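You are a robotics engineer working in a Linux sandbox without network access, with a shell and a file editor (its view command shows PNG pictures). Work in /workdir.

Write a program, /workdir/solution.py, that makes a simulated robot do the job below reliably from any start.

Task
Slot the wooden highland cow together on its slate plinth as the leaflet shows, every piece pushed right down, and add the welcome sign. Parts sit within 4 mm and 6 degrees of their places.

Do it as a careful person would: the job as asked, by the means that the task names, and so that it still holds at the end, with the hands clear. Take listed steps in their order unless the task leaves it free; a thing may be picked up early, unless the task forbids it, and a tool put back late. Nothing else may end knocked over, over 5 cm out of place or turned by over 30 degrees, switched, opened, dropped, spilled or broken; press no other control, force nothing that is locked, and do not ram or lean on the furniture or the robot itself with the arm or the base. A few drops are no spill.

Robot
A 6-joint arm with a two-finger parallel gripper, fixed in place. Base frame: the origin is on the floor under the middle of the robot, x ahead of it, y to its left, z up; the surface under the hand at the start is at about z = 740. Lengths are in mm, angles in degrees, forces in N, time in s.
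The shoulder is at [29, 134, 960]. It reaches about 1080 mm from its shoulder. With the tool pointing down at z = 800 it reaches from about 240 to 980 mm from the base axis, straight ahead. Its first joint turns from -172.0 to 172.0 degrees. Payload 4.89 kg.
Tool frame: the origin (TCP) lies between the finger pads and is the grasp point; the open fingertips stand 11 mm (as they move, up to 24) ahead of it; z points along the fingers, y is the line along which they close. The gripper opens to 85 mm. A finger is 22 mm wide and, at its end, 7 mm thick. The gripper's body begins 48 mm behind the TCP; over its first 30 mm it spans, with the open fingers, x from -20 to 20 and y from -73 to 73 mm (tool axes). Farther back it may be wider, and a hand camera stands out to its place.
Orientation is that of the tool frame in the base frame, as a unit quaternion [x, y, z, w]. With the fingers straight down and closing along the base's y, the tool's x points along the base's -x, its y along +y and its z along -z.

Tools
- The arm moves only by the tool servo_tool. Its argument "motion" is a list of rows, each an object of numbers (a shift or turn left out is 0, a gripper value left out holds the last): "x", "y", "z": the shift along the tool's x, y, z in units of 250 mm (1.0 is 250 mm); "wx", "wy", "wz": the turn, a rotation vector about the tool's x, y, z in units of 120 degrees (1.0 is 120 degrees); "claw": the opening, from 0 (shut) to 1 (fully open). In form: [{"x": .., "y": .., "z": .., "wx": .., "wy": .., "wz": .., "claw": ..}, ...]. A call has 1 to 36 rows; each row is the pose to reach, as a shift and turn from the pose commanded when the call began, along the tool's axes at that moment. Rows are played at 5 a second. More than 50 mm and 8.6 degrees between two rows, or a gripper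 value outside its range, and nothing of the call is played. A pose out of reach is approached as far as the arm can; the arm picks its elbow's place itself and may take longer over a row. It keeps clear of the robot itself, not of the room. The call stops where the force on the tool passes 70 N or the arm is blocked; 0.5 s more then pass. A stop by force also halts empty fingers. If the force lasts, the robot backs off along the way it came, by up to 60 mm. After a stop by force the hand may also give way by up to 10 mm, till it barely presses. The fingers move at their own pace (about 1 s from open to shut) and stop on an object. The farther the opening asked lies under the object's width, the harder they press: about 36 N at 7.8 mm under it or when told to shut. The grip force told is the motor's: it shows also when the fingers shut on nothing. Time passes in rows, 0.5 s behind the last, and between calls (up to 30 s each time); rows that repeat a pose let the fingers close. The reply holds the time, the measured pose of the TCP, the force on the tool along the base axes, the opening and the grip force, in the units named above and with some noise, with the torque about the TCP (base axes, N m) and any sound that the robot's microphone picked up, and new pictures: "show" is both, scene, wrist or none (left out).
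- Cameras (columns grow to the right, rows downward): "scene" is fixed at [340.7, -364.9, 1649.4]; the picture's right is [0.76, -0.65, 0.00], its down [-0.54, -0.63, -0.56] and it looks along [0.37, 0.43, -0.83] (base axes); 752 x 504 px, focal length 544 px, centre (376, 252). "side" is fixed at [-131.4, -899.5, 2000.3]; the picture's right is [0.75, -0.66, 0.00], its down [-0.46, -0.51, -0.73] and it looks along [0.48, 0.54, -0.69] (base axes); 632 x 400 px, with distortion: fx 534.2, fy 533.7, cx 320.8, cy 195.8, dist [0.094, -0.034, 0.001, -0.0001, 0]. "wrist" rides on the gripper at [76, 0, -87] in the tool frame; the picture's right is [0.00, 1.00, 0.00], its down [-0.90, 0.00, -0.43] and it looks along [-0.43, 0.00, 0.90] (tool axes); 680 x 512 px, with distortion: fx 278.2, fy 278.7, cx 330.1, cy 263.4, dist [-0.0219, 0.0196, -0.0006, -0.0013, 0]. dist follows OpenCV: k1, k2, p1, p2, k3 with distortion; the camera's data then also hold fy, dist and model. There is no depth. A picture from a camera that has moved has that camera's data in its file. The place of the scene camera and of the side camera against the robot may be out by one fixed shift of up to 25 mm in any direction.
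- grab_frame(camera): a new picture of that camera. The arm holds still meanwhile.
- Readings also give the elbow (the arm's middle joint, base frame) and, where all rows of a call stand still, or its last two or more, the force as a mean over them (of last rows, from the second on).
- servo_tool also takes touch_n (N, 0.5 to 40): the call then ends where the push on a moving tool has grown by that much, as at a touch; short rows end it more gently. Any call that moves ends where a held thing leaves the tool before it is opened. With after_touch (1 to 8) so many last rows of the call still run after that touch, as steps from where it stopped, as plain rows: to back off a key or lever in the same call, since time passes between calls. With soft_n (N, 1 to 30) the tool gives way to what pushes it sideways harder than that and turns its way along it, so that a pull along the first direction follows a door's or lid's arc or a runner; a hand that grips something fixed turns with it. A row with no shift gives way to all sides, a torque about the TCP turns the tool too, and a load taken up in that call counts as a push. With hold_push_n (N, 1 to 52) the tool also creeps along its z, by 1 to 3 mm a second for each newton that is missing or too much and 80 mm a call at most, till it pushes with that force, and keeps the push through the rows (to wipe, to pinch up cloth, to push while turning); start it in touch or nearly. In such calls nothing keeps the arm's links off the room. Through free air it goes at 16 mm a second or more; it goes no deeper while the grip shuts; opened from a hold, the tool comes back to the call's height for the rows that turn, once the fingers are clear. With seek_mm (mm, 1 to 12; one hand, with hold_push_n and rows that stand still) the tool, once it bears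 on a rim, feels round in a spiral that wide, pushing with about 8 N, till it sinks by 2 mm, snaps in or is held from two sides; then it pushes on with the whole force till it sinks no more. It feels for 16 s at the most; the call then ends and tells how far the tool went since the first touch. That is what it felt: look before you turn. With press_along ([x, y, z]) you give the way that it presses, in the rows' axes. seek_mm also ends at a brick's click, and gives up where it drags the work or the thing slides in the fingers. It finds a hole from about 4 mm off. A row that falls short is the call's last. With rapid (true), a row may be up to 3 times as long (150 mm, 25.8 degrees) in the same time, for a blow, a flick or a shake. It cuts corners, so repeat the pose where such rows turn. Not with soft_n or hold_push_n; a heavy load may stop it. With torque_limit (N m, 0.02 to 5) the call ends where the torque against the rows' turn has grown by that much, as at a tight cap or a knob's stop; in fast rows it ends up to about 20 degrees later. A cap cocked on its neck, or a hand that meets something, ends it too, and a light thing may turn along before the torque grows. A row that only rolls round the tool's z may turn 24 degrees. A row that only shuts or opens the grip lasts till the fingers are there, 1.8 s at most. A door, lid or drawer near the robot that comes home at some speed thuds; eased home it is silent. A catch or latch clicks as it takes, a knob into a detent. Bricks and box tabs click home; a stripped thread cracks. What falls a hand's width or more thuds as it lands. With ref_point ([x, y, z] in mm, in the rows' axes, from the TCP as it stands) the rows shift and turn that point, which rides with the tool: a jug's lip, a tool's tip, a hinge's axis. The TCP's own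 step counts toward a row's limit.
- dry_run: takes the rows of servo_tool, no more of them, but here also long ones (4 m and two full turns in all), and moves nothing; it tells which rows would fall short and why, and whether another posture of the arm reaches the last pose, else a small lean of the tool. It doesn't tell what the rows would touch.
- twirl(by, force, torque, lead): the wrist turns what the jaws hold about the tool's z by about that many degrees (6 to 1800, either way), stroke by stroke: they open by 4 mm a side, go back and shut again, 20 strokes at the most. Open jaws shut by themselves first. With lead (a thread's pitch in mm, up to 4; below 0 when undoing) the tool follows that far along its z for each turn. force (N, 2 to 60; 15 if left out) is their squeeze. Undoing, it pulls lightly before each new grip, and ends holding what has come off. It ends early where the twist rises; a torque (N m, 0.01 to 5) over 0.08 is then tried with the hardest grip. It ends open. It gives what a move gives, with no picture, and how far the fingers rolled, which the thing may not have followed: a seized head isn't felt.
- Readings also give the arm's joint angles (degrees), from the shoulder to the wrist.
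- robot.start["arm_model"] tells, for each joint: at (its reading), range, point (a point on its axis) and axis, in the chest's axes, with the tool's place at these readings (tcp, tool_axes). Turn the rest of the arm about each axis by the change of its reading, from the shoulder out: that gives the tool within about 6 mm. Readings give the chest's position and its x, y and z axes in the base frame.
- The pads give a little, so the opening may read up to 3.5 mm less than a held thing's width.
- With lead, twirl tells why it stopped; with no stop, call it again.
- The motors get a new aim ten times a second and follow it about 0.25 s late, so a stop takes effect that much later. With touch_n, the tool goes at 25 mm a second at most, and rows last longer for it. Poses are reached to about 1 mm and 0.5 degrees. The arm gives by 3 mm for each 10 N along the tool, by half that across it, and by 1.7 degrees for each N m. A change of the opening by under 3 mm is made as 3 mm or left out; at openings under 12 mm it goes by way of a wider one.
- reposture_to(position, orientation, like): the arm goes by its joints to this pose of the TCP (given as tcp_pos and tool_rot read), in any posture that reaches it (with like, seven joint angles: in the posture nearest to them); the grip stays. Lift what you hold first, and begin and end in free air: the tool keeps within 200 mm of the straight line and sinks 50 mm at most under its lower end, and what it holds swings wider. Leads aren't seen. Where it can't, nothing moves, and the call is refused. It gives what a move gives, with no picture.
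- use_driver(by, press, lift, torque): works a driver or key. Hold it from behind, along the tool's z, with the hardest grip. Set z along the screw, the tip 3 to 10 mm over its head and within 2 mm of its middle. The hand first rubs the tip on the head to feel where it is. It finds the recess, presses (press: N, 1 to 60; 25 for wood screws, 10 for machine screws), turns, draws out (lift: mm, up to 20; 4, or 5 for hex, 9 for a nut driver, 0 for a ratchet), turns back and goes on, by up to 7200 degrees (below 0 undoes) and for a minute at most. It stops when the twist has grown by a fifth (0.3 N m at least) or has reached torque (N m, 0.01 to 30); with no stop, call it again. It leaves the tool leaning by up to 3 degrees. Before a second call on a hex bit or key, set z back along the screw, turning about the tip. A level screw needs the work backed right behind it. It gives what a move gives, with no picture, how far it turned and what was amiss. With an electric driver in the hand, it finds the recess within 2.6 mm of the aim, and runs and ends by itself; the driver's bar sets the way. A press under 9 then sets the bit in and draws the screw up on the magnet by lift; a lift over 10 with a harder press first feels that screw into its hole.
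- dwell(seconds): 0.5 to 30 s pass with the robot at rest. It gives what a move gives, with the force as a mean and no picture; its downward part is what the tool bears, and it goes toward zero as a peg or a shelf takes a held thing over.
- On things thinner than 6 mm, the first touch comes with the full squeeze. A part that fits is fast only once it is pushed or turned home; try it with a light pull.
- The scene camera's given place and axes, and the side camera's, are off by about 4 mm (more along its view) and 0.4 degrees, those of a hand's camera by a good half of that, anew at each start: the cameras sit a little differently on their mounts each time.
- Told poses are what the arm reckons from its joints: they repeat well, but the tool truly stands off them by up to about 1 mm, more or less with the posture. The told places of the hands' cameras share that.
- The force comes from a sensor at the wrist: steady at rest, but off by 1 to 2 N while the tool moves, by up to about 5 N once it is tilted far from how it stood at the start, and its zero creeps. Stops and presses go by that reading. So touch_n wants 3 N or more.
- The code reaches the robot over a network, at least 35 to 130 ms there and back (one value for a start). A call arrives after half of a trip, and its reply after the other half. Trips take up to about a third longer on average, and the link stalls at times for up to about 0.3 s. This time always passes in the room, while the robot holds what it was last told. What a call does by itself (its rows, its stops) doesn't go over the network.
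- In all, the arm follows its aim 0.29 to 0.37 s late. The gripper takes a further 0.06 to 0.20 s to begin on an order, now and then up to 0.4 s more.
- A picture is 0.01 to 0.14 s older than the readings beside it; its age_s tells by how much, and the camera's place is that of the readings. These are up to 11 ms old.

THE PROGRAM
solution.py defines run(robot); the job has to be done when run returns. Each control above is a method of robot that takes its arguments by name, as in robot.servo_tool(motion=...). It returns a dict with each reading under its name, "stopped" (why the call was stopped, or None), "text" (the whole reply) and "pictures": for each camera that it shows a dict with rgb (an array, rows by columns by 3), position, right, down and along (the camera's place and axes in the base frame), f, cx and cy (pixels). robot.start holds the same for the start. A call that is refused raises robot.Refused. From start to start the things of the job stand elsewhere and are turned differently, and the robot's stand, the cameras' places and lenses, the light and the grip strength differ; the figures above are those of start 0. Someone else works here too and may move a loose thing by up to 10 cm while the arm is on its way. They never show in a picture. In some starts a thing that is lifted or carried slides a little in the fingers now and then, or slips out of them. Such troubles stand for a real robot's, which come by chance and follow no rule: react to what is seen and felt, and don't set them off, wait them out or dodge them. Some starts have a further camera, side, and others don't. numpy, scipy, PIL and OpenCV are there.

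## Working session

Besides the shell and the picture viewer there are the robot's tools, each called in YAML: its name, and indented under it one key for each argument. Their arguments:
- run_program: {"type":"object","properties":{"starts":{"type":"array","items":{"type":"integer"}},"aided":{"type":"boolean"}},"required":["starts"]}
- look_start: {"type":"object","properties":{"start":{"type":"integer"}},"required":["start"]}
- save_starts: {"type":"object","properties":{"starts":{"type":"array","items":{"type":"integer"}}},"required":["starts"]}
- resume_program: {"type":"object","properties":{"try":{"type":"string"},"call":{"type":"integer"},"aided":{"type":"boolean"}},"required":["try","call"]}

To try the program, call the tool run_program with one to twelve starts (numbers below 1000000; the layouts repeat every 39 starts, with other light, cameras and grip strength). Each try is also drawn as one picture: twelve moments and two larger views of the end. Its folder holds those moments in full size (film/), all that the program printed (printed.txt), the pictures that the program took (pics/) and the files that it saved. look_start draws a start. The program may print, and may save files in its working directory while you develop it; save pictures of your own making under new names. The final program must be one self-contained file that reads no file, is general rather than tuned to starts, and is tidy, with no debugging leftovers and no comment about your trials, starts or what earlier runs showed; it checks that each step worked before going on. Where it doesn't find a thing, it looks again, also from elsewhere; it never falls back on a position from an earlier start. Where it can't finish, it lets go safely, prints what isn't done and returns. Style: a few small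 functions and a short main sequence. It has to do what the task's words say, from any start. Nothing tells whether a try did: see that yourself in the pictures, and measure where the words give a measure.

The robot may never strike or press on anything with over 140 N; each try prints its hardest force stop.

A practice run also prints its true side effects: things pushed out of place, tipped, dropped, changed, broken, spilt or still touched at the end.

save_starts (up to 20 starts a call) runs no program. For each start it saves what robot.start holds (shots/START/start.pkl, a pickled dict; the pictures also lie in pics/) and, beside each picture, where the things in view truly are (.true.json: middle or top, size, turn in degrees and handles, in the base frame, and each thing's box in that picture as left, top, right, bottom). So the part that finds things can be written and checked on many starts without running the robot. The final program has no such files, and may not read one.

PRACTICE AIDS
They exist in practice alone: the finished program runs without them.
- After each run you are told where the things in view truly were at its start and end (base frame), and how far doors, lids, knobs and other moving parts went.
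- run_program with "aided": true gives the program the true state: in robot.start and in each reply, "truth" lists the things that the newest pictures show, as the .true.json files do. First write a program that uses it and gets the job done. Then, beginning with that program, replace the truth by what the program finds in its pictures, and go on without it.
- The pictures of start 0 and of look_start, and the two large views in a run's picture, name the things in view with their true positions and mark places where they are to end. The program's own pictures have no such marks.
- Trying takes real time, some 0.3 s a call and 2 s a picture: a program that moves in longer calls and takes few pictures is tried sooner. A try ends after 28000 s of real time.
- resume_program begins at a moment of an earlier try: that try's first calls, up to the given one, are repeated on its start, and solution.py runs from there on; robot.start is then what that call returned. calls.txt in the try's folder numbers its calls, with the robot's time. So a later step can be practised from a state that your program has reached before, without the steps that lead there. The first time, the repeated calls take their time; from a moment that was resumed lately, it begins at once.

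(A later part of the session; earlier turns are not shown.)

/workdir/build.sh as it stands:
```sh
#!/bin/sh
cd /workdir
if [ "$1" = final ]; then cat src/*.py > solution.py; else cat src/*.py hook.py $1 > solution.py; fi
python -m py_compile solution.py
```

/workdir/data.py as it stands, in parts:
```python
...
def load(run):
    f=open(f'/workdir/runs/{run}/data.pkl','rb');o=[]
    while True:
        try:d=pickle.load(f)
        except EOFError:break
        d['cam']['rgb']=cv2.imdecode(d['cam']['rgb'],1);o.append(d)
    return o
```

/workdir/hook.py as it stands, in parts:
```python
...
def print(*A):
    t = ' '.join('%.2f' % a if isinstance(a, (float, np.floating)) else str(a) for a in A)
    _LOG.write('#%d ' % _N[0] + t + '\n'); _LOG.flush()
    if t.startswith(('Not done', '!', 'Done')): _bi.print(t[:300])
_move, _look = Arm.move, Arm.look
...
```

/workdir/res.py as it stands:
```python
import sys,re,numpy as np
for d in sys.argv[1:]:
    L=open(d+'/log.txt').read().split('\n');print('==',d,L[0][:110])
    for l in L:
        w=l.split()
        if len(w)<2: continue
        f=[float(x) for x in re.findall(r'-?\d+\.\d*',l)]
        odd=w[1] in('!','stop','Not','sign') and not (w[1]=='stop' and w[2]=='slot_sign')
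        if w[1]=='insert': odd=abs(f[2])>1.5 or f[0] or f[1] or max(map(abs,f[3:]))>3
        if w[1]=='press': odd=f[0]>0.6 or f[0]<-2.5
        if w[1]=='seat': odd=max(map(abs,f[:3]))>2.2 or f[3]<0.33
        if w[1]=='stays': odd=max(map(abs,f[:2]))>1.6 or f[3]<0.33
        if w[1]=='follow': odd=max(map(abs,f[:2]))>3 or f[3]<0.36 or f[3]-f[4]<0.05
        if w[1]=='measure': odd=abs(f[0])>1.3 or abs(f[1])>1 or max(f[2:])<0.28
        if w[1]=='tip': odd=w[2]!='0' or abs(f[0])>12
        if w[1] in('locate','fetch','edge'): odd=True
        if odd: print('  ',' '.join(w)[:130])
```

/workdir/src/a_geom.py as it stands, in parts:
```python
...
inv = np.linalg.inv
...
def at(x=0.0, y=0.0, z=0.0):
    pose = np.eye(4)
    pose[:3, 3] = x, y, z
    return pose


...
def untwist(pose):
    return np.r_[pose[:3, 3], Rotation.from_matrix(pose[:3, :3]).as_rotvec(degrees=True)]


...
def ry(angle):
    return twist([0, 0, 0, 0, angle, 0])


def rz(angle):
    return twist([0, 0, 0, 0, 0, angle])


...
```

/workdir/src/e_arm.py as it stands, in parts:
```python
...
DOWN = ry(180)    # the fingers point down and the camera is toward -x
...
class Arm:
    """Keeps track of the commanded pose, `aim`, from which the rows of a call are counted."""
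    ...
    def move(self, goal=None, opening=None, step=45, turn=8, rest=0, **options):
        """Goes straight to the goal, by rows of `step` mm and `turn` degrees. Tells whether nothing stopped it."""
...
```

```bash
cd /workdir; python res.py runs/022_start46 runs/022_start0 runs/022_start38 | cut -c1-170; grep -n "locate\|fetch" runs/022_start46/log.txt runs/022_start0/log.txt runs/022_start38/log.txt | cut -d: -f3- | sed 's/array//g; s/, dtype=int32//g' | cut -c1-220
```

```text
== runs/022_start46 #11 plinth [ 840.25 -100.96] -0.19 mount [ 3.49 -0.46 -1.76  0.02  0.14  0.03]
   #11 edge [-232.71 0. 0. 0. 0. -0.02] [0.38, 0.39, 0.53]
   #264 stop pick [727.4, -470.0, 824.8] 0.00 [0.4, -0.8, 0.0] stopped in row 5: the held thing left the tool; the commanded pose is
   #264 ! Trouble: the fringe is not in the hand
   #273 locate fringe (array([ 724, -469, 768], dtype=int32), 0.37, 'rack') (array([ 724, -469, 768], dtype=int32), 0.37, 'rack') (ar
   #275 measure fringe [-3.03 -0.34] 0.44
   #281 stop rise [724.8, -468.8, 973.0] 0.00 [0.8, -0.3, -0.1] stopped in row 4: the held thing left the tool; the commanded pose is
   #281 ! Trouble: the fringe is not in the hand
   #290 locate fringe (array([ 845, -391, 748], dtype=int32), 0.2, None) (array([ 726, -468, 768], dtype=int32), 0.15, 'rack') (array
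   #297 locate fringe (array([ 847, -392, 745], dtype=int32), 0.19, None) (array([868, 0, 881], dtype=int32), 0.19, None) (array([ 85
   #304 locate fringe (array([ 753, -475, 768], dtype=int32), 0.24, 'rack') (array([ 753, -475, 768], dtype=int32), 0.24, 'rack') (ar
   #304 ! Trouble: the fringe was not found
   #311 locate fringe (array([1041, -134, 810], dtype=int32), 0.27, None) (array([1046, -159, 806], dtype=int32), 0.26, None) (array(
   #318 locate fringe (array([ 847, -393, 745], dtype=int32), 0.19, None) (array([906, 33, 902], dtype=int32), 0.17, None) (array([ 8
   #325 locate fringe (array([ 753, -475, 768], dtype=int32), 0.24, 'rack') (array([ 753, -475, 768], dtype=int32), 0.24, 'rack') (ar
   #325 ! Trouble: the fringe was not found
   #332 locate fringe (array([1032, -131, 783], dtype=int32), 0.26, None) (array([1046, -137, 803], dtype=int32), 0.24, None) (array(
   #339 locate fringe (array([ 846, -391, 746], dtype=int32), 0.2, None) (array([ 858, -393, 743], dtype=int32), 0.19, None) (array([
   #346 locate fringe (array([ 753, -475, 768], dtype=int32), 0.22, 'rack') (array([ 753, -475, 768], dtype=int32), 0.22, 'rack') (ar
   #346 ! Trouble: the fringe was not found
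   #353 locate fringe (array([1021, -133, 766], dtype=int32), 0.32, None) (array([1023, -137, 764], dtype=int32), 0.27, None) (array(
   #353 fetch 59 tool [1013.02 -154.52 783.47 -2.14 -45.37 96.87] 16 to rack [735.11 136.33 794.68 9.78 44.27 -23.6 ]
   #356 stop fetch [1006.0, -162.0, 796.0] 15.90 [2.2, -0.5, -1.9] stopped in row 9: the force on the tool changed by as much as was 
   #357 ! Trouble: the fingers did not get round the fringe
   #357 Not done, as the fringe could not be put in: fringe, sign, tail
== runs/022_start0 #11 plinth [789.64  -0.93] -0.16 mount [-1.22 -0.17  0.06 -0.05  0.18  0.1 ]
   #11 edge [-233.85 -0. 0. 0. 0. 0.01] [0.11, 0.39, 0.6]
   #40 ! Trouble: the legs is not in the hand
   #41 stop rise [738.9, -282.4, 961.6] 0.00 [0.1, 0.3, -0.8] stopped in row 1: the held thing left the tool; the commanded pose is
   #49 locate legs (array([ 617, -259, 771], dtype=int32), 0.37, None) (array([ 626, -262, 783], dtype=int32), 0.28, None) (array([ 9
   #49 fetch 226 tool [ 571.67 -257.18 792.06 -92.4 -6.75 141.22] 16 to rack [ 714.32 -278.24 836.82 -2.46 -29.93 -9.19]
   #50 stop fetch [608.4, -271.3, 1011.6] 15.90 [2.3, 0.2, 1.2] OUT OF REACH
   #51 stop settle [607.0, -269.7, 1003.4] 15.90 [1.6, 0.2, 1.5] OUT OF REACH
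   #52 stop fetch [606.7, -267.3, 991.5] 15.90 [2.0, 0.8, 0.9] OUT OF REACH
   #53 stop fetch [604.7, -265.7, 982.2] 15.90 [1.8, 0.8, 1.3] OUT OF REACH
   #53 ! Trouble: the fingers did not get round the legs
   #62 locate legs (array([ 934, -131, 896], dtype=int32), 0.19, None) (array([ 945, -168, 945], dtype=int32), 0.19, None) (array([ 7
   #69 locate legs (array([ 552, -342, 768], dtype=int32), 0.22, None) (array([ 621, -264, 837], dtype=int32), 0.22, None) (array([ 5
   #76 locate legs (array([971, 89, 914], dtype=int32), 0.27, None) (array([ 742, -287, 793], dtype=int32), 0.24, 'rack') (array([963
   #76 ! Trouble: the legs was not found
   #83 locate legs (array([ 969, -164, 773], dtype=int32), 0.3, None) (array([ 968, -156, 776], dtype=int32), 0.3, None) (array([ 971
   #83 ! not free
   #83 fetch 76 tool [ 954.36 -174.62 793.95 -14.2 -36.54 -5.22] 61.00 to None [545.01 -7.29 763.65 15.72 15.68 -89.15]
   #86 stop fetch [952.2, -173.4, 798.1] 61.30 [0.9, -0.1, 0.2] stopped in row 12: the force on the tool changed by as much as was as
   #87 ! Trouble: the fingers did not get round the legs
   #96 locate legs (array([ 984, -153, 792], dtype=int32), 0.31, None) (array([ 973, -161, 776], dtype=int32), 0.29, None) (array([ 9
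   #96 fetch 299 tool [ 971.88 -153.02 799.04 46.12 -52.21 -78.72] 78.00 to None [561.79 -0.28 757.34 -0. -0. -0.15]
   #98 stop settle [939.2, -147.6, 866.1] 78.30 [1.9, 0.9, 0.6] stopped in row 8: the arm was blocked (forearm on something outside);
   #99 stop fetch [951.9, -145.5, 869.7] 78.30 [1.5, 0.6, 0.8] stopped in row 8: the arm was blocked (forearm on something outside);
   #100 stop fetch [946.2, -148.1, 852.1] 78.30 [1.9, 1.2, 0.9] stopped in row 5: the arm was blocked; the commanded pose is now the 
   #100 ! Trouble: the fingers did not get round the legs
   #109 locate legs (array([ 983, -155, 795], dtype=int32), 0.31, None) (array([ 762, -286, 793], dtype=int32), 0.29, 'rack') (array(
   #109 fetch 287 tool [ 970.83 -155.72 801.7 50.71 -48.53 -80.19] 78.00 to None [561.79 -0.28 757.34 -0. -0. -0.15]
   #113 ! Trouble: the legs is not in the hand
   #113 Not done, as the legs could not be put in: legs, backbone, large rib, large rib, medium rib, medium rib, small rib, small rib
== runs/022_start38 #11 plinth [940.38 -51.16] -0.08 mount [-1.23  2.95  0.68  0.09  0.12 -0.01]
   #11 edge [-232.84 0. 0. 0. 0. 0.1 ] [0.14, 0.37, 0.52]
   #43 stop lower [940.5, -108.6, 838.5] 6.00 [0.0, 0.6, 1.1] stopped in row 11: the force on the tool changed by as much as was ask
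   #44 insert legs [0. 0.] 4.30 [-2.5, 0.9, 7.5]
   #54 tip -19 tilt -0.00
   #57 stop rise [991.0, 203.4, 922.2] 0.00 [0.4, 0.6, -0.1] stopped in row 2: the held thing left the tool; the commanded pose is
   #57 ! Trouble: the backbone is not in the hand
   #66 locate backbone (array([981, 198, 763], dtype=int32), 0.59, None) (array([938, -39, 833], dtype=int32), 0.18, 'plinth') (array
   #66 ! not free
   #66 fetch 236 tool [984.18 201.9 780.49 11.42 -17.62 72.27] 77.00 to None [715. -46.67 760.33 15.7 -15.69 89.02]
   #74 stop set_down [742.2, -20.6, 1000.7] 9.90 [0.3, 0.2, 0.2] stopped in row 11: the held thing left the tool; the commanded pose 
   #76 stop lower [715.3, -46.9, 766.3] 0.00 [-0.4, 0.3, 1.2] stopped in row 6: the force on the tool changed by as much as was aske
   #77 ! Trouble: the backbone is not in the hand
   #86 locate backbone (array([800, 14, 744], dtype=int32), 0.64, None) (array([1012, 226, 779], dtype=int32), 0.17, "backbone's hold
   #86 fetch 1085 tool [801.43 24.09 758.69 -0.32 -0.7 93.82] 77.00 to None [715. -40.82 757.6 0. -0. 90.02]
   #108 locate backbone (array([714, -50, 743], dtype=int32), 0.61, None) (array([944, -35, 833], dtype=int32), 0.18, 'plinth') (arra
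   #108 fetch 1875 tool [680.74 -31.15 743.59 -75.86 -58.43 58.05] 16 to rack [872.81 293.68 813.38 -18.93 5.99 143.81]
   #110 stop settle [644.5, -21.3, 915.4] 16.30 [1.0, -0.4, 0.7] OUT OF REACH
   #111 stop fetch [649.3, -21.8, 902.3] 16.30 [1.3, 0.0, 0.7] OUT OF REACH
   #112 stop fetch [651.4, -21.5, 892.6] 16.30 [1.4, -0.7, 0.0] OUT OF REACH
   #112 ! Trouble: the fingers did not get round the backbone
   #121 locate backbone (array([714, -50, 744], dtype=int32), 0.61, None) (array([ 714, -142, 743], dtype=int32), 0.32, None) (array(
   #121 fetch 1879 tool [680.7 -31.3 743.89 -75.83 -58.58 57.86] 16 to rack [872.81 293.68 813.38 -18.93 5.99 143.81]
   #123 stop settle [643.6, -21.4, 915.6] 16.30 [1.1, -0.5, 0.2] OUT OF REACH
   #124 stop fetch [649.2, -21.6, 902.2] 16.30 [1.6, -0.9, -0.1] OUT OF REACH
   #125 stop fetch [650.2, -21.3, 893.6] 16.30 [1.1, -0.4, 0.2] OUT OF REACH
   #125 ! Trouble: the fingers did not get round the backbone
   #134 locate backbone (array([714, -50, 743], dtype=int32), 0.6, None) (array([1010, 227, 779], dtype=int32), 0.17, "backbone's hol
   #134 fetch 1878 tool [680.69 -31.24 743.75 -75.84 -58.57 57.82] 16 to rack [872.81 293.68 813.38 -18.93 5.99 143.81]
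   #136 stop settle [644.0, -20.5, 916.1] 16.30 [1.5, -0.1, -0.1] OUT OF REACH
   #137 stop fetch [648.8, -21.3, 902.9] 16.30 [1.8, 0.0, 0.4] OUT OF REACH
   #138 stop fetch [650.3, -21.5, 893.8] 16.30 [1.8, 0.1, 0.7] OUT OF REACH
   #138 ! Trouble: the fingers did not get round the backbone
   #147 locate backbone (array([714, -50, 743], dtype=int32), 0.62, None) (array([1010, 227, 779], dtype=int32), 0.16, "backbone's ho
   #147 fetch 1878 tool [680.71 -31.41 743.47 -76.13 -58.98 57.58] 16 to rack [872.81 293.68 813.38 -18.93 5.99 143.81]
   #149 stop settle [643.4, -20.8, 923.9] 16.30 [1.9, 0.4, 0.5] OUT OF REACH
   #150 stop fetch [646.8, -21.2, 915.3] 16.30 [1.9, -0.1, 0.0] OUT OF REACH
   #151 stop fetch [648.7, -21.0, 906.5] 16.30 [1.9, -0.3, 0.3] OUT OF REACH
   #151 ! Trouble: the fingers did not get round the backbone
   #151 Not done, as the backbone could not be put in: backbone, large rib, large rib, medium rib, medium rib, small rib, small rib, 
#273  locate fringe (([ 724, -469,  768]), 0.37, 'rack') (([ 724, -469,  768]), 0.37, 'rack') (([905,  14, 878]), 0.19, None) (([ 846, -393,  747]), 0.19, None)
#290  locate fringe (([ 845, -391,  748]), 0.2, None) (([ 726, -468,  768]), 0.15, 'rack') (([883,   8, 896]), 0.15, None) (([883,  -5, 898]), 0.12, None)
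#297  locate fringe (([ 847, -392,  745]), 0.19, None) (([868,   0, 881]), 0.19, None) (([ 858, -395,  749]), 0.18, None) (([ 850, -394,  747]), 0.17, None)
#304  locate fringe (([ 753, -475,  768]), 0.24, 'rack') (([ 753, -475,  768]), 0.24, 'rack') (([740,  97, 748]), 0.19, None) (([838,  12, 868]), 0.18, 'plinth')
#311  locate fringe (([1041, -134,  810]), 0.27, None) (([1046, -159,  806]), 0.26, None) (([1045, -137,  805]), 0.25, None) (([1046, -143,  805]), 0.25, None)
#318  locate fringe (([ 847, -393,  745]), 0.19, None) (([906,  33, 902]), 0.17, None) (([ 856, -394,  753]), 0.16, None) (([ 856, -397,  747]), 0.16, None)
#325  locate fringe (([ 753, -475,  768]), 0.24, 'rack') (([ 753, -475,  768]), 0.24, 'rack') (([738,  97, 744]), 0.21, None) (([737,  96, 748]), 0.2, None)
#332  locate fringe (([1032, -131,  783]), 0.26, None) (([1046, -137,  803]), 0.24, None) (([1045, -138,  805]), 0.23, None) (([1028,  -39,  785]), 0.23, None)
#339  locate fringe (([ 846, -391,  746]), 0.2, None) (([ 858, -393,  743]), 0.19, None) (([901,  13, 884]), 0.16, None) (([ 724, -471,  768]), 0.15, 'rack')
#346  locate fringe (([ 753, -475,  768]), 0.22, 'rack') (([ 753, -475,  768]), 0.22, 'rack') (([839,  12, 868]), 0.19, 'plinth') (([ 985, -132,  968]), 0.19, None)
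#353  locate fringe (([1021, -133,  766]), 0.32, None) (([1023, -137,  764]), 0.27, None) (([1044, -155,  808]), 0.24, None) (([1045, -140,  806]), 0.24, None)
#353  fetch 59 tool [1013.02 -154.52  783.47   -2.14  -45.37   96.87] 16 to rack [735.11 136.33 794.68   9.78  44.27 -23.6 ]
#356   stop fetch [1006.0, -162.0, 796.0] 15.90 [2.2, -0.5, -1.9] stopped in row 9: the force on the tool changed by as much as was aske
#49  locate legs (([ 617, -259,  771]), 0.37, None) (([ 626, -262,  783]), 0.28, None) (([ 957, -117,  902]), 0.26, None) (([ 950, -120,  917]), 0.26, None)
#49  fetch 226 tool [ 571.67 -257.18  792.06  -92.4    -6.75  141.22] 16 to rack [ 714.32 -278.24  836.82   -2.46  -29.93   -9.19]
#50   stop fetch [608.4, -271.3, 1011.6] 15.90 [2.3, 0.2, 1.2] OUT OF REACH
#52   stop fetch [606.7, -267.3, 991.5] 15.90 [2.0, 0.8, 0.9] OUT OF REACH
#53   stop fetch [604.7, -265.7, 982.2] 15.90 [1.8, 0.8, 1.3] OUT OF REACH
#62  locate legs (([ 934, -131,  896]), 0.19, None) (([ 945, -168,  945]), 0.19, None) (([ 738, -284,  793]), 0.17, 'rack') (([ 975, -125,  913]), 0.17, None)
#69  locate legs (([ 552, -342,  768]), 0.22, None) (([ 621, -264,  837]), 0.22, None) (([ 539, -332,  748]), 0.21, None) (([ 737, -279,  793]), 0.17, 'rack')
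#76  locate legs (([971,  89, 914]), 0.27, None) (([ 742, -287,  793]), 0.24, 'rack') (([963,  86, 932]), 0.22, None) (([959,  -8, 924]), 0.21, None)
#83  locate legs (([ 969, -164,  773]), 0.3, None) (([ 968, -156,  776]), 0.3, None) (([ 971, -146,  773]), 0.28, None) (([1009, -160,  826]), 0.23, None)
#83  fetch 76 tool [ 954.36 -174.62  793.95  -14.2   -36.54   -5.22] 61.00 to None [545.01  -7.29 763.65  15.72  15.68 -89.15]
#86   stop fetch [952.2, -173.4, 798.1] 61.30 [0.9, -0.1, 0.2] stopped in row 12: the force on the tool changed by as much as was ask
#96  locate legs (([ 984, -153,  792]), 0.31, None) (([ 973, -161,  776]), 0.29, None) (([ 974, -162,  774]), 0.29, None) (([ 758, -288,  793]), 0.28, 'rack')
#96  fetch 299 tool [ 971.88 -153.02  799.04   46.12  -52.21  -78.72] 78.00 to None [561.79  -0.28 757.34  -0.    -0.    -0.15]
#99   stop fetch [951.9, -145.5, 869.7] 78.30 [1.5, 0.6, 0.8] stopped in row 8: the arm was blocked (forearm on something outside); 
#100   stop fetch [946.2, -148.1, 852.1] 78.30 [1.9, 1.2, 0.9] stopped in row 5: the arm was blocked; the commanded pose is now the m
#109  locate legs (([ 983, -155,  795]), 0.31, None) (([ 762, -286,  793]), 0.29, 'rack') (([ 973, -162,  776]), 0.29, None) (([1013, -158,  828]), 0.23, None)
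#109  fetch 287 tool [ 970.83 -155.72  801.7    50.71  -48.53  -80.19] 78.00 to None [561.79  -0.28 757.34  -0.    -0.    -0.15]
#66  locate backbone (([981, 198, 763]), 0.59, None) (([938, -39, 833]), 0.18, 'plinth') (([1015,  234,  779]), 0.17, "backbone's holder") (([936, -44, 799]), 0.08, None)
#66  fetch 236 tool [984.18 201.9  780.49  11.42 -17.62  72.27] 77.00 to None [715.   -46.67 760.33  15.7  -15.69  89.02]
#86  locate backbone (([800,  14, 744]), 0.64, None) (([1012,  226,  779]), 0.17, "backbone's holder") (([951, -13, 860]), 0.07, None) (([1010,  192,  806]), 0.07, None)
#86  fetch 1085 tool [801.43  24.09 758.69  -0.32  -0.7   93.82] 77.00 to None [715.   -40.82 757.6    0.    -0.    90.02]
#108  locate backbone (([714, -50, 743]), 0.61, None) (([944, -35, 833]), 0.18, 'plinth') (([1012,  225,  779]), 0.18, "backbone's holder") (([1031,  179,  826]), 0.06, None)
#108  fetch 1875 tool [680.74 -31.15 743.59 -75.86 -58.43  58.05] 16 to rack [872.81 293.68 813.38 -18.93   5.99 143.81]
#111   stop fetch [649.3, -21.8, 902.3] 16.30 [1.3, 0.0, 0.7] OUT OF REACH
#112   stop fetch [651.4, -21.5, 892.6] 16.30 [1.4, -0.7, 0.0] OUT OF REACH
#121  locate backbone (([714, -50, 744]), 0.61, None) (([ 714, -142,  743]), 0.32, None) (([1010,  227,  779]), 0.17, "backbone's holder") (([1030,  199,  811]), 0.07, None)
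#121  fetch 1879 tool [680.7  -31.3  743.89 -75.83 -58.58  57.86] 16 to rack [872.81 293.68 813.38 -18.93   5.99 143.81]
#124   stop fetch [649.2, -21.6, 902.2] 16.30 [1.6, -0.9, -0.1] OUT OF REACH
#125   stop fetch [650.2, -21.3, 893.6] 16.30 [1.1, -0.4, 0.2] OUT OF REACH
#134  locate backbone (([714, -50, 743]), 0.6, None) (([1010,  227,  779]), 0.17, "backbone's holder") (([943, -35, 891]), 0.1, None) (([941, -25, 861]), 0.1, None)
#134  fetch 1878 tool [680.69 -31.24 743.75 -75.84 -58.57  57.82] 16 to rack [872.81 293.68 813.38 -18.93   5.99 143.81]
#137   stop fetch [648.8, -21.3, 902.9] 16.30 [1.8, 0.0, 0.4] OUT OF REACH
#138   stop fetch [650.3, -21.5, 893.8] 16.30 [1.8, 0.1, 0.7] OUT OF REACH
#147  locate backbone (([714, -50, 743]), 0.62, None) (([1010,  227,  779]), 0.16, "backbone's holder") (([942, -34, 871]), 0.1, None) (([1030,  205,  819]), 0.08, None)
#147  fetch 1878 tool [680.71 -31.41 743.47 -76.13 -58.98  57.58] 16 to rack [872.81 293.68 813.38 -18.93   5.99 143.81]
#150   stop fetch [646.8, -21.2, 915.3] 16.30 [1.9, -0.1, 0.0] OUT OF REACH
#151   stop fetch [648.7, -21.0, 906.5] 16.30 [1.9, -0.3, 0.3] OUT OF REACH
```

```bash
cd /workdir && python res.py runs/022_start47 | cut -c1-110 | grep -v "stop lower" | head -120
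```

```text
== runs/022_start47 #12 plinth [840.44   0.91] 0.02 mount [ 0.75  0.54  3.6  -0.13  0.17  0.09]
   #12 edge [-232.88 -0. 0. 0. 0. -0.1 ] [0.39, 0.43, 0.58]
   #30 insert legs [0. 0.] 12.50 [-0.9, -0.1, 7.2]
   #34 insert legs [0. 1.5] 26.30 [-0.7, 0.3, 6.6]
   #40 insert legs [ 0. -1.5] 12.40 [-2.9, 0.6, 8.0]
   #44 insert legs [3.5 0. ] 26.30 [-2.5, 0.6, 8.0]
   #48 insert legs [-3.5 0. ] 26.60 [-2.2, -0.2, 7.8]
   #52 insert legs [7. 0.] 26.50 [-1.2, 1.1, 8.1]
   #56 insert legs [-7. 0.] 26.00 [-0.8, 0.1, 8.0]
   #56 ! Trouble: the legs does not go into the slot
   #66 insert legs [0. 0.] 12.30 [-2.0, -0.4, 7.3]
   #108 tip -14 tilt -0.00
   #241 insert small rib [0. 0.] 57.80 [-0.8, 0.9, 7.6]
   #245 insert small rib [0. 1.5] 58.00 [-0.9, 0.8, 7.2]
   #249 insert small rib [ 0. -1.5] 57.90 [-1.0, 0.8, 7.8]
   #253 insert small rib [3.5 0. ] 57.90 [-0.4, 0.8, 7.5]
   #257 insert small rib [-3.5 0. ] 58.00 [-1.3, 1.4, 7.7]
   #261 insert small rib [7. 0.] 57.90 [-1.6, 0.6, 7.5]
   #265 insert small rib [-7. 0.] 57.90 [-1.7, 0.4, 7.3]
   #265 ! Trouble: the small rib does not go into the slot
   #275 insert small rib [0. 0.] 18.50 [-2.9, 2.0, 8.3]
   #281 measure small rib [-11.84 0.4 ] 0.46
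   #372 stop settle [807.2, -7.0, 972.1] 0.00 [-0.2, 0.6, -0.5] stopped in row 10: the held thing left the too
   #372 ! Trouble: the fringe is not in the hand
   #381 locate fringe (array([ 779, -115, 783], dtype=int32), 0.55, None) (array([ 776, -114, 783], dtype=int3
   #381 fetch 90 tool [ 779.9 -115.11 806.85 0.03 1.97 -10.48] 16 to rack [ 720.11 -335.05 792.7 0. -0. 159.84
   #389 stop settle [727.5, -307.8, 969.4] 6.00 [0.3, 1.0, -0.6] OUT OF REACH
   #390 stop settle [727.9, -307.2, 962.0] 6.00 [-0.8, 0.4, -0.8] OUT OF REACH
   #430 stop settle [738.0, -300.7, 814.0] 6.00 [-0.1, 0.1, -0.7] OUT OF REACH
   #434 insert fringe [0. 0.] 13.20 [-0.7, 0.9, 3.6]
   #436 stop settle [738.0, -300.3, 814.5] 6.00 [-0.5, 0.5, -1.0] OUT OF REACH
   #440 insert fringe [0. 1.5] 13.10 [-0.5, 0.5, 3.7]
   #442 stop settle [738.8, -301.1, 814.2] 6.00 [-0.2, 0.3, -0.2] OUT OF REACH
   #448 insert fringe [ 0. -1.5] 13.00 [-2.2, 3.2, 13.8]
   #450 stop settle [738.9, -302.0, 811.0] 6.00 [-0.1, 0.6, -0.6] OUT OF REACH
   #454 insert fringe [3.5 0. ] 13.20 [-1.8, 0.8, 8.4]
   #456 stop settle [740.0, -302.4, 813.2] 6.00 [-0.4, 0.3, -0.7] OUT OF REACH
   #460 insert fringe [-3.5 0. ] 13.00 [-1.4, 1.3, 5.1]
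   #462 stop settle [738.7, -302.5, 813.7] 6.00 [-0.4, 0.3, -0.2] OUT OF REACH
   #466 insert fringe [7. 0.] 13.10 [-1.9, 1.6, 5.8]
   #468 stop settle [739.9, -303.0, 813.0] 6.00 [-0.4, 0.3, -0.8] OUT OF REACH
   #472 insert fringe [-7. 0.] 13.20 [-1.4, 1.2, 5.9]
   #472 ! Trouble: the fringe does not go into the slot
   #475 stop settle [722.6, -330.0, 969.0] 6.00 [-0.1, 0.3, -0.6] OUT OF REACH
   #476 stop settle [723.8, -328.4, 961.8] 6.00 [-0.4, 0.6, -0.6] OUT OF REACH
   #514 stop settle [736.3, -308.6, 817.8] 6.00 [0.0, 0.0, -0.2] OUT OF REACH
   #518 insert fringe [0. 0.] 18.00 [-2.0, 1.2, 6.2]
   #520 stop settle [736.8, -308.1, 818.1] 6.00 [0.0, 0.9, -1.4] OUT OF REACH
   #524 insert fringe [0. 1.5] 17.90 [-1.6, 0.9, 5.4]
   #526 stop settle [737.3, -307.4, 818.2] 6.00 [-0.1, -0.2, -0.9] OUT OF REACH
   #530 insert fringe [ 0. -1.5] 18.10 [-1.3, 1.5, 5.9]
   #532 stop settle [737.6, -307.5, 817.7] 6.00 [-0.2, 0.3, -0.7] OUT OF REACH
   #536 insert fringe [3.5 0. ] 17.80 [-1.2, 1.2, 5.3]
   #538 stop settle [738.2, -306.6, 818.4] 6.00 [-0.3, 0.5, -0.7] OUT OF REACH
   #542 insert fringe [-3.5 0. ] 18.10 [-1.7, 1.6, 5.5]
   #544 stop settle [738.4, -306.4, 818.1] 6.00 [-0.1, 0.5, -0.8] OUT OF REACH
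   #548 insert fringe [7. 0.] 18.00 [-2.0, 1.7, 6.0]
   #550 stop settle [739.6, -306.3, 819.1] 6.00 [-0.2, 0.5, -1.3] OUT OF REACH
   #554 insert fringe [-7. 0.] 18.10 [-1.1, 2.6, 6.2]
   #554 ! Trouble: the fringe does not go into the slot
   #557 stop settle [722.5, -331.6, 969.3] 6.00 [0.4, 0.3, -1.2] OUT OF REACH
   #558 stop settle [723.7, -329.8, 961.9] 6.00 [-0.6, 0.4, -0.4] OUT OF REACH
   #596 stop settle [736.3, -309.0, 818.8] 6.00 [0.3, 0.2, -0.9] OUT OF REACH
   #600 insert fringe [0. 0.] 18.00 [-1.1, 1.7, 3.4]
   #602 stop settle [736.6, -308.3, 819.2] 6.00 [-0.2, 0.5, -1.0] OUT OF REACH
   #606 insert fringe [0. 1.5] 17.90 [-0.8, 1.4, 4.8]
   #608 stop settle [737.7, -307.4, 818.9] 6.00 [-0.5, 0.9, -0.9] OUT OF REACH
   #612 insert fringe [ 0. -1.5] 17.90 [-1.2, 1.6, 5.0]
   #614 stop settle [737.5, -307.3, 819.0] 6.00 [-0.2, 1.1, -1.2] OUT OF REACH
   #618 insert fringe [3.5 0. ] 17.80 [-1.6, 0.8, 3.5]
   #620 stop settle [738.4, -306.5, 819.3] 6.00 [-0.2, 0.4, -0.3] OUT OF REACH
   #624 insert fringe [-3.5 0. ] 18.20 [-1.4, 1.9, 5.2]
   #626 stop settle [738.0, -306.9, 818.3] 6.00 [0.1, -0.1, -0.8] OUT OF REACH
   #630 insert fringe [7. 0.] 17.90 [-1.7, 2.1, 5.7]
   #632 stop settle [739.6, -306.5, 819.1] 6.00 [-0.1, 0.1, -1.6] OUT OF REACH
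   #636 insert fringe [-7. 0.] 17.80 [-2.3, 1.4, 5.0]
   #636 ! Trouble: the fringe does not go into the slot
   #639 stop settle [723.0, -331.3, 969.4] 6.00 [-0.3, 0.5, -0.2] OUT OF REACH
   #640 stop settle [724.3, -329.4, 962.1] 6.00 [0.3, 0.6, -0.9] OUT OF REACH
   #678 stop settle [736.5, -308.2, 817.5] 6.00 [-0.1, 0.0, -0.4] OUT OF REACH
   #682 insert fringe [0. 0.] 17.90 [-1.3, 0.8, 5.0]
   #684 stop settle [737.2, -307.6, 818.3] 6.00 [0.2, -0.6, -1.3] OUT OF REACH
   #688 insert fringe [0. 1.5] 18.10 [-1.7, 1.1, 5.3]
   #690 stop settle [737.6, -307.1, 817.7] 6.00 [1.1, 0.2, -0.8] OUT OF REACH
   #694 insert fringe [ 0. -1.5] 17.90 [-2.0, 1.4, 5.1]
   #696 stop settle [737.9, -307.2, 818.1] 6.00 [-0.1, 0.1, -0.8] OUT OF REACH
   #700 insert fringe [3.5 0. ] 18.00 [-1.2, 1.1, 3.9]
   #702 stop settle [738.3, -306.5, 818.2] 6.00 [-0.4, 0.1, -0.4] OUT OF REACH
   #706 insert fringe [-3.5 0. ] 18.00 [-1.3, 1.3, 5.8]
   #708 stop settle [738.6, -306.2, 818.7] 6.00 [-0.2, 0.2, -1.1] OUT OF REACH
   #712 insert fringe [7. 0.] 17.90 [-1.6, 1.3, 6.1]
   #714 stop settle [739.1, -306.8, 818.8] 6.00 [0.3, 0.3, -0.9] OUT OF REACH
   #718 insert fringe [-7. 0.] 17.80 [-1.4, 0.7, 4.7]
   #718 ! Trouble: the fringe does not go into the slot
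   #721 stop settle [723.7, -329.3, 969.3] 6.00 [0.4, 0.1, -0.9] OUT OF REACH
   #721 stays rack [1.65 0.13 0.03] 0.82
   #722 stop settle [725.3, -327.5, 962.5] 6.00 [-0.3, 0.2, -0.7] OUT OF REACH
   #758 stop settle [736.4, -308.5, 823.2] 6.00 [0.5, 1.3, -1.0] OUT OF REACH
   #762 insert fringe [0. 0.] 22.20 [-1.3, 1.1, 5.8]
   #764 stop settle [736.7, -307.9, 823.3] 6.00 [0.3, 0.3, -0.5] OUT OF REACH
   #768 insert fringe [0. 1.5] 22.20 [-0.7, 0.6, 5.7]
   #770 stop settle [737.5, -307.1, 823.9] 6.00 [0.5, -0.1, -0.4] OUT OF REACH
   #774 insert fringe [ 0. -1.5] 22.20 [-0.6, 1.1, 3.5]
   #776 stop settle [737.8, -307.3, 823.0] 6.00 [0.2, 0.9, -1.3] OUT OF REACH
   #780 insert fringe [3.5 0. ] 22.40 [0.2, 0.7, 5.7]
   #782 stop settle [738.4, -306.5, 823.1] 6.00 [0.4, 0.3, -0.2] OUT OF REACH
   #786 insert fringe [-3.5 0. ] 22.20 [0.1, 1.1, 5.1]
   #788 stop settle [738.4, -306.6, 823.5] 6.00 [0.0, 0.3, -0.2] OUT OF REACH
   #792 insert fringe [7. 0.] 22.20 [-0.5, 0.4, 5.8]
   #794 stop settle [739.5, -306.3, 823.7] 6.00 [-0.8, 0.2, -1.0] OUT OF REACH
   #798 insert fringe [-7. 0.] 22.40 [-0.9, 0.4, 4.9]
   #798 ! Trouble: the fringe does not go into the slot
   #798 Not done, as the fringe could not be put in: fringe, sign, tail
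   #802 stop let_go [671.3, -0.2, 796.8] 6.00 [-0.2, 0.3, -0.1] stopped in row 27: the force on the tool chang
```

```bash
cd /workdir && ls runs/022_start38 && sed -n 108,113p runs/022_start38/calls.txt | cut -c1-400; python - <<'E'
import pickle
s=pickle.load(open('shots/0/start.pkl','rb'))
print(s['arm_model'])
E
```

```text
calls.txt
data.pkl
film
film.png
log.txt
pics
printed.txt
solution.py
108 308.4 s servo_tool
109 341.7 s servo_tool
110 343.1 s servo_tool
111 344.6 s servo_tool
112 345.7 s servo_tool
113 347.0 s servo_tool
{'at': [13.04, 12.14, 0.0, 93.48, 105.63, 90.01, 13.09], 'range': [[-170.0, 170.0], [-95.0, 112.0], [0.0, 0.0], [2.0, 164.0], [-66.0, 273.0], [-170.0, 170.0], [-175.0, 175.0]], 'point': [[60.0, 0.0, 0.0], [28.9, 134.4, 0.0], [28.9, 134.4, 0.0], [145.5, 27.0, 415.5], [513.3, 112.1, 309.9], [484.7, 235.9, 309.9], [582.1, 258.4, 210.0]], 'axis': [[0.0, 0.0, 1.0], [-0.2256, 0.9742, 0.0], [0.0, 0.0, 0.0], [-0.2256, 0.9742, 0.0], [0.2256, -0.9742, 0.0], [-0.9742, -0.2256, -0.0001], [0.0001, -0.0001, -1.0]], 'slides': [False, False, False, False, False, False, False], 'tcp': [582.1, 258.4, 67.9], 'tool_axes': [[-1.0, 0.001, -0.0001], [0.001, 1.0, -0.0001], [0.0001, -0.0001, -1.0]]}
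```

View /workdir/runs/022_start0/film.png

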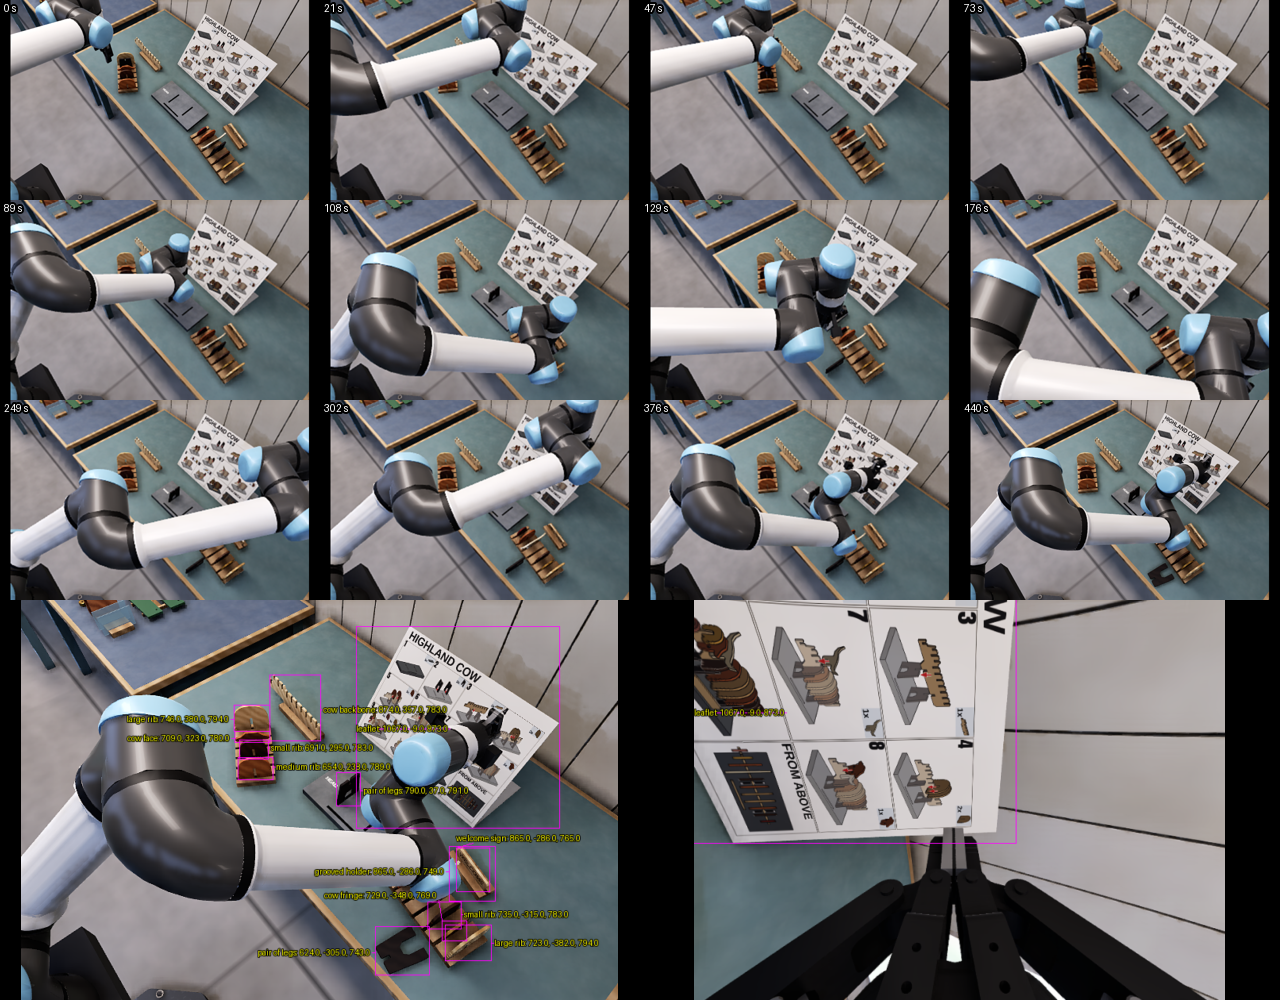

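```bash
cd /workdir
cat > x1.py <<'E'


def run(robot):
    arm = Arm(robot)
    print('! keys', list(robot.start))
    def rows(goal):
        way = untwist(inv(arm.aim) @ goal)
        return [dict(zip(('x', 'y', 'z', 'wx', 'wy', 'wz'), (way / np.repeat((250, 120), 3)).tolist()))]
    def repo(goal, like):
        try:
            t = arm.reply['clock']
            arm.reply = robot.reposture_to(position=goal[:3, 3].tolist(), orientation=Rotation.from_matrix(goal[:3, :3]).as_quat().tolist(), like=like)
            arm.aim = goal
            print('! repo', arm.reply['clock'] - t, arm.reply['joint angles'], arm.reply['stopped'], untwist(inv(goal) @ arm.pose))
        except robot.Refused as e:
            print('! refused', e)
    home = robot.start['joint angles']
    arm.move(opening=16)
    for x, y, yaw, roll in (530, 0, 0, 90), (530, 0, 0, -90), (530, 300, 0, 90), (530, -300, 0, -90), (530, -300, 30, 90):
        goal = at(x, y, 743) @ rz(yaw) @ ry(-90) @ DOWN @ rz(roll)
        r = robot.dry_run(motion=rows(goal))
        print('! dry', x, y, {k: v for k, v in r.items() if k not in robot.start or k == 'text'})
        repo(at(-40, 0, 200) @ goal, [0, 10, 0, 110, 55, -90, 0])
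        print('!', arm.move(at(-40) @ goal), arm.move(goal, step=10), arm.reply['joint angles'], arm.reply['elbow'])
        arm.move(at(-40, 0, 200) @ goal)
        repo(at(560, y, 1000) @ DOWN, home)
E
./build.sh x1.py && sed -i 's/_bi.print(t\[:300\])/_bi.print(t[:500])/' hook.py && ./build.sh x1.py
```

```text
(no output)
```

run_program:
  starts: [0]

```text
start 0: the program ran to its end; ended at 57 s after 31 calls; force stops 0; side effects: none; picture: runs/023_start0/film.png
truly, at the start (base frame, mm): large rib middle [746.0, 380.0, 794.0], turned -33.0 degrees; pair of legs middle [727.0, 352.0, 790.0], turned -33.0 degrees; cow face middle [709.0, 323.0, 780.0], turned -33.0 degrees; small rib middle [691.0, 295.0, 783.0], turned -33.0 degrees; cow muzzle middle [672.0, 266.0, 767.0], turned -33.0 degrees; medium rib middle [654.0, 238.0, 789.0], turned -33.0 degrees; cow tail middle [756.0, -181.0, 778.0], turned -9.0 degrees; medium rib middle [750.0, -214.0, 789.0], turned -9.0 degrees; pair of horns middle [745.0, -248.0, 783.0], turned -9.0 degrees; pair of legs middle [739.0, -281.0, 790.0], turned -9.0 degrees; small rib middle [734.0, -315.0, 783.0], turned -9.0 degrees; cow fringe middle [728.0, -349.0, 769.0], turned -9.0 degrees; large rib middle [723.0, -382.0, 794.0], turned -9.0 degrees; cow backbone middle [874.0, 357.0, 783.0], turned -95.0 degrees; welcome sign middle [865.0, -286.0, 765.0], turned -104.0 degrees; slotted holder middle [700.0, 309.0, 749.0], turned -123.0 degrees
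truly, at the end (base frame, mm): large rib middle [746.0, 380.0, 794.0], turned -33.0 degrees; pair of legs middle [727.0, 352.0, 790.0], turned -33.0 degrees; cow face middle [709.0, 323.0, 780.0], turned -33.0 degrees; small rib middle [691.0, 295.0, 783.0], turned -33.0 degrees; medium rib middle [654.0, 238.0, 789.0], turned -33.0 degrees; cow tail middle [756.0, -181.0, 778.0], turned -9.0 degrees; medium rib middle [750.0, -214.0, 789.0], turned -9.0 degrees; pair of horns middle [745.0, -248.0, 783.0], turned -9.0 degrees; pair of legs middle [739.0, -281.0, 790.0], turned -9.0 degrees; small rib middle [734.0, -315.0, 783.0], turned -9.0 degrees; cow fringe middle [728.0, -349.0, 769.0], turned -9.0 degrees; large rib middle [723.0, -382.0, 794.0], turned -9.0 degrees; cow backbone middle [874.0, 357.0, 783.0], turned -95.0 degrees; welcome sign middle [865.0, -286.0, 765.0], turned -104.0 degrees; slotted holder middle [739.0, -281.0, 749.0], turned -99.0 degrees; grooved holder middle [865.0, -286.0, 749.0], turned -104.0 degrees
[-28.0, 52.8, 0.0, 154.2, 260.3, 49.0, 44.6] [362.0, -152.9, 1216.9]
! repo 3.90 [-15.5, 2.2, 0.0, 109.1, 111.3, 90.2, -15.4] None [ 0.3  -0.1  -0.1   0.23  0.    0.11]
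! dry 530 0 {'text': 'would fall short: row 1 (row 1: joint 4 at its end (1 is at the shoulder); short by 74.0 mm and 35.0 degrees; no clear posture reaches the last pose from here; it does with the tool turned by [0.0, -11.0, -11.0] degrees about the base axes)', 'would fall short': 'row 1 (row 1: joint 4 at its end (1 is at the shoulder); short by 74.0 mm and 35.0 degrees; no clear posture reaches the last pose from here; it does with the tool turned by [0.0, -11.0, -11.0] degrees about the ba
! refused it found no way there; nothing moved
! False False [-15.7, 58.2, 0.0, 150.1, 272.8, 92.4, -70.5] [410.0, -91.1, 1184.1]
! repo 4.10 [-15.7, 2.2, 0.0, 109.1, 111.4, 89.8, -15.7] None [-0.3  -0.2  -0.2  -0.23 -0.11  0.  ]
! dry 530 300 {'text': 'would fall short: row 1 (row 1: joint 4 at its end (1 is at the shoulder); short by 85.0 mm and 26.0 degrees; another posture of the arm reaches the last pose)', 'would fall short': 'row 1 (row 1: joint 4 at its end (1 is at the shoulder); short by 85.0 mm and 26.0 degrees; another posture of the arm reaches the last pose)'}
! repo 5.20 [35.7, 15.1, 0.0, 131.2, 56.2, -125.7, -89.9] None [0.2  0.2  0.   0.23 0.   0.  ]
! True True [31.9, 49.8, 0.0, 126.2, 85.8, -122.0, -89.9] [331.9, 178.1, 1233.9]
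! repo 5.10 [17.7, 13.4, 0.0, 96.1, 109.5, 90.1, 17.7] None [-0.1  -0.5  -0.1   0.11  0.11  0.11]
! dry 530 -300 {'text': "would fall short: row 1 (row 1: the arm would meet the robot's body; short by 207.0 mm and 38.0 degrees; another posture of the arm reaches the last pose)", 'would fall short': "row 1 (row 1: the arm would meet the robot's body; short by 207.0 mm and 38.0 degrees; another posture of the arm reaches the last pose)"}
! repo 3.20 [-80.3, 15.2, 0.0, 131.6, 57.6, -9.7, 90.8] None [ 0.4  0.1 -0.3 -0.   0.  -0. ]
! True True [-73.6, 50.0, 0.0, 126.3, 86.8, -16.3, 90.4] [159.1, -310.0, 1232.9]
! repo 3.60 [-44.2, 13.4, 0.0, 96.3, 109.7, 90.1, -44.2] None [-0.4  -0.1   0.3   0.11  0.   -0.  ]
! dry 530 -300 {'text': 'every row is in reach', 'every row is in reach': ''}
! repo 2.50 [-78.7, 27.5, 0.0, 110.9, 48.7, 18.8, -89.5] None [-0.31  0.3  -0.06  0.08  0.13  0.14]
! True True [-74.1, 53.6, 0.0, 106.4, 70.6, 14.3, -89.2] [160.1, -327.0, 1211.9]
! repo 2.30 [-44.2, 13.4, 0.0, 96.1, 109.5, 90.1, -44.3] None [-0.4   0.3  -0.1  -0.    0.11 -0.11]
```

```bash
cd /workdir && head -8 runs/023_start0/log.txt | cut -c1-420
```

```text
#0 ! keys ['stopped', 'text', 'clock', 'tcp_pos', 'tool_rot', 'contact_force', 'moment', 'opening', 'grasp_force', 'joint angles', 'elbow', 'chest position', 'chest axes', 'pictures', 'arm_model']
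#1 ! dry 530 0 {'text': "would fall short: row 1 (row 1: the arm would meet the robot's body; short by 106.0 mm and 33.0 degrees; another posture of the arm reaches the last pose)", 'would fall short': "row 1 (row 1: the arm would meet the robot's body; short by 106.0 mm and 33.0 degrees; another posture of the arm reaches the last pose)"}
#1 ! refused it found no way there; nothing moved
#2   stop run [521.0, 86.7, 839.6] 15.70 [2.2, 2.4, 1.4] OUT OF REACH
#3   stop run [520.9, 86.5, 838.8] 15.70 [2.0, 2.5, 1.1] OUT OF REACH
#3 ! False False [-28.0, 52.8, 0.0, 154.2, 260.3, 49.0, 44.6] [362.0, -152.9, 1216.9]
#4   stop run [521.0, 86.5, 838.9] 15.70 [2.0, 2.4, 1.6] OUT OF REACH
#4 ! repo 3.90 [-15.5, 2.2, 0.0, 109.1, 111.3, 90.2, -15.4] None [ 0.3  -0.1  -0.1   0.23  0.    0.11]
```

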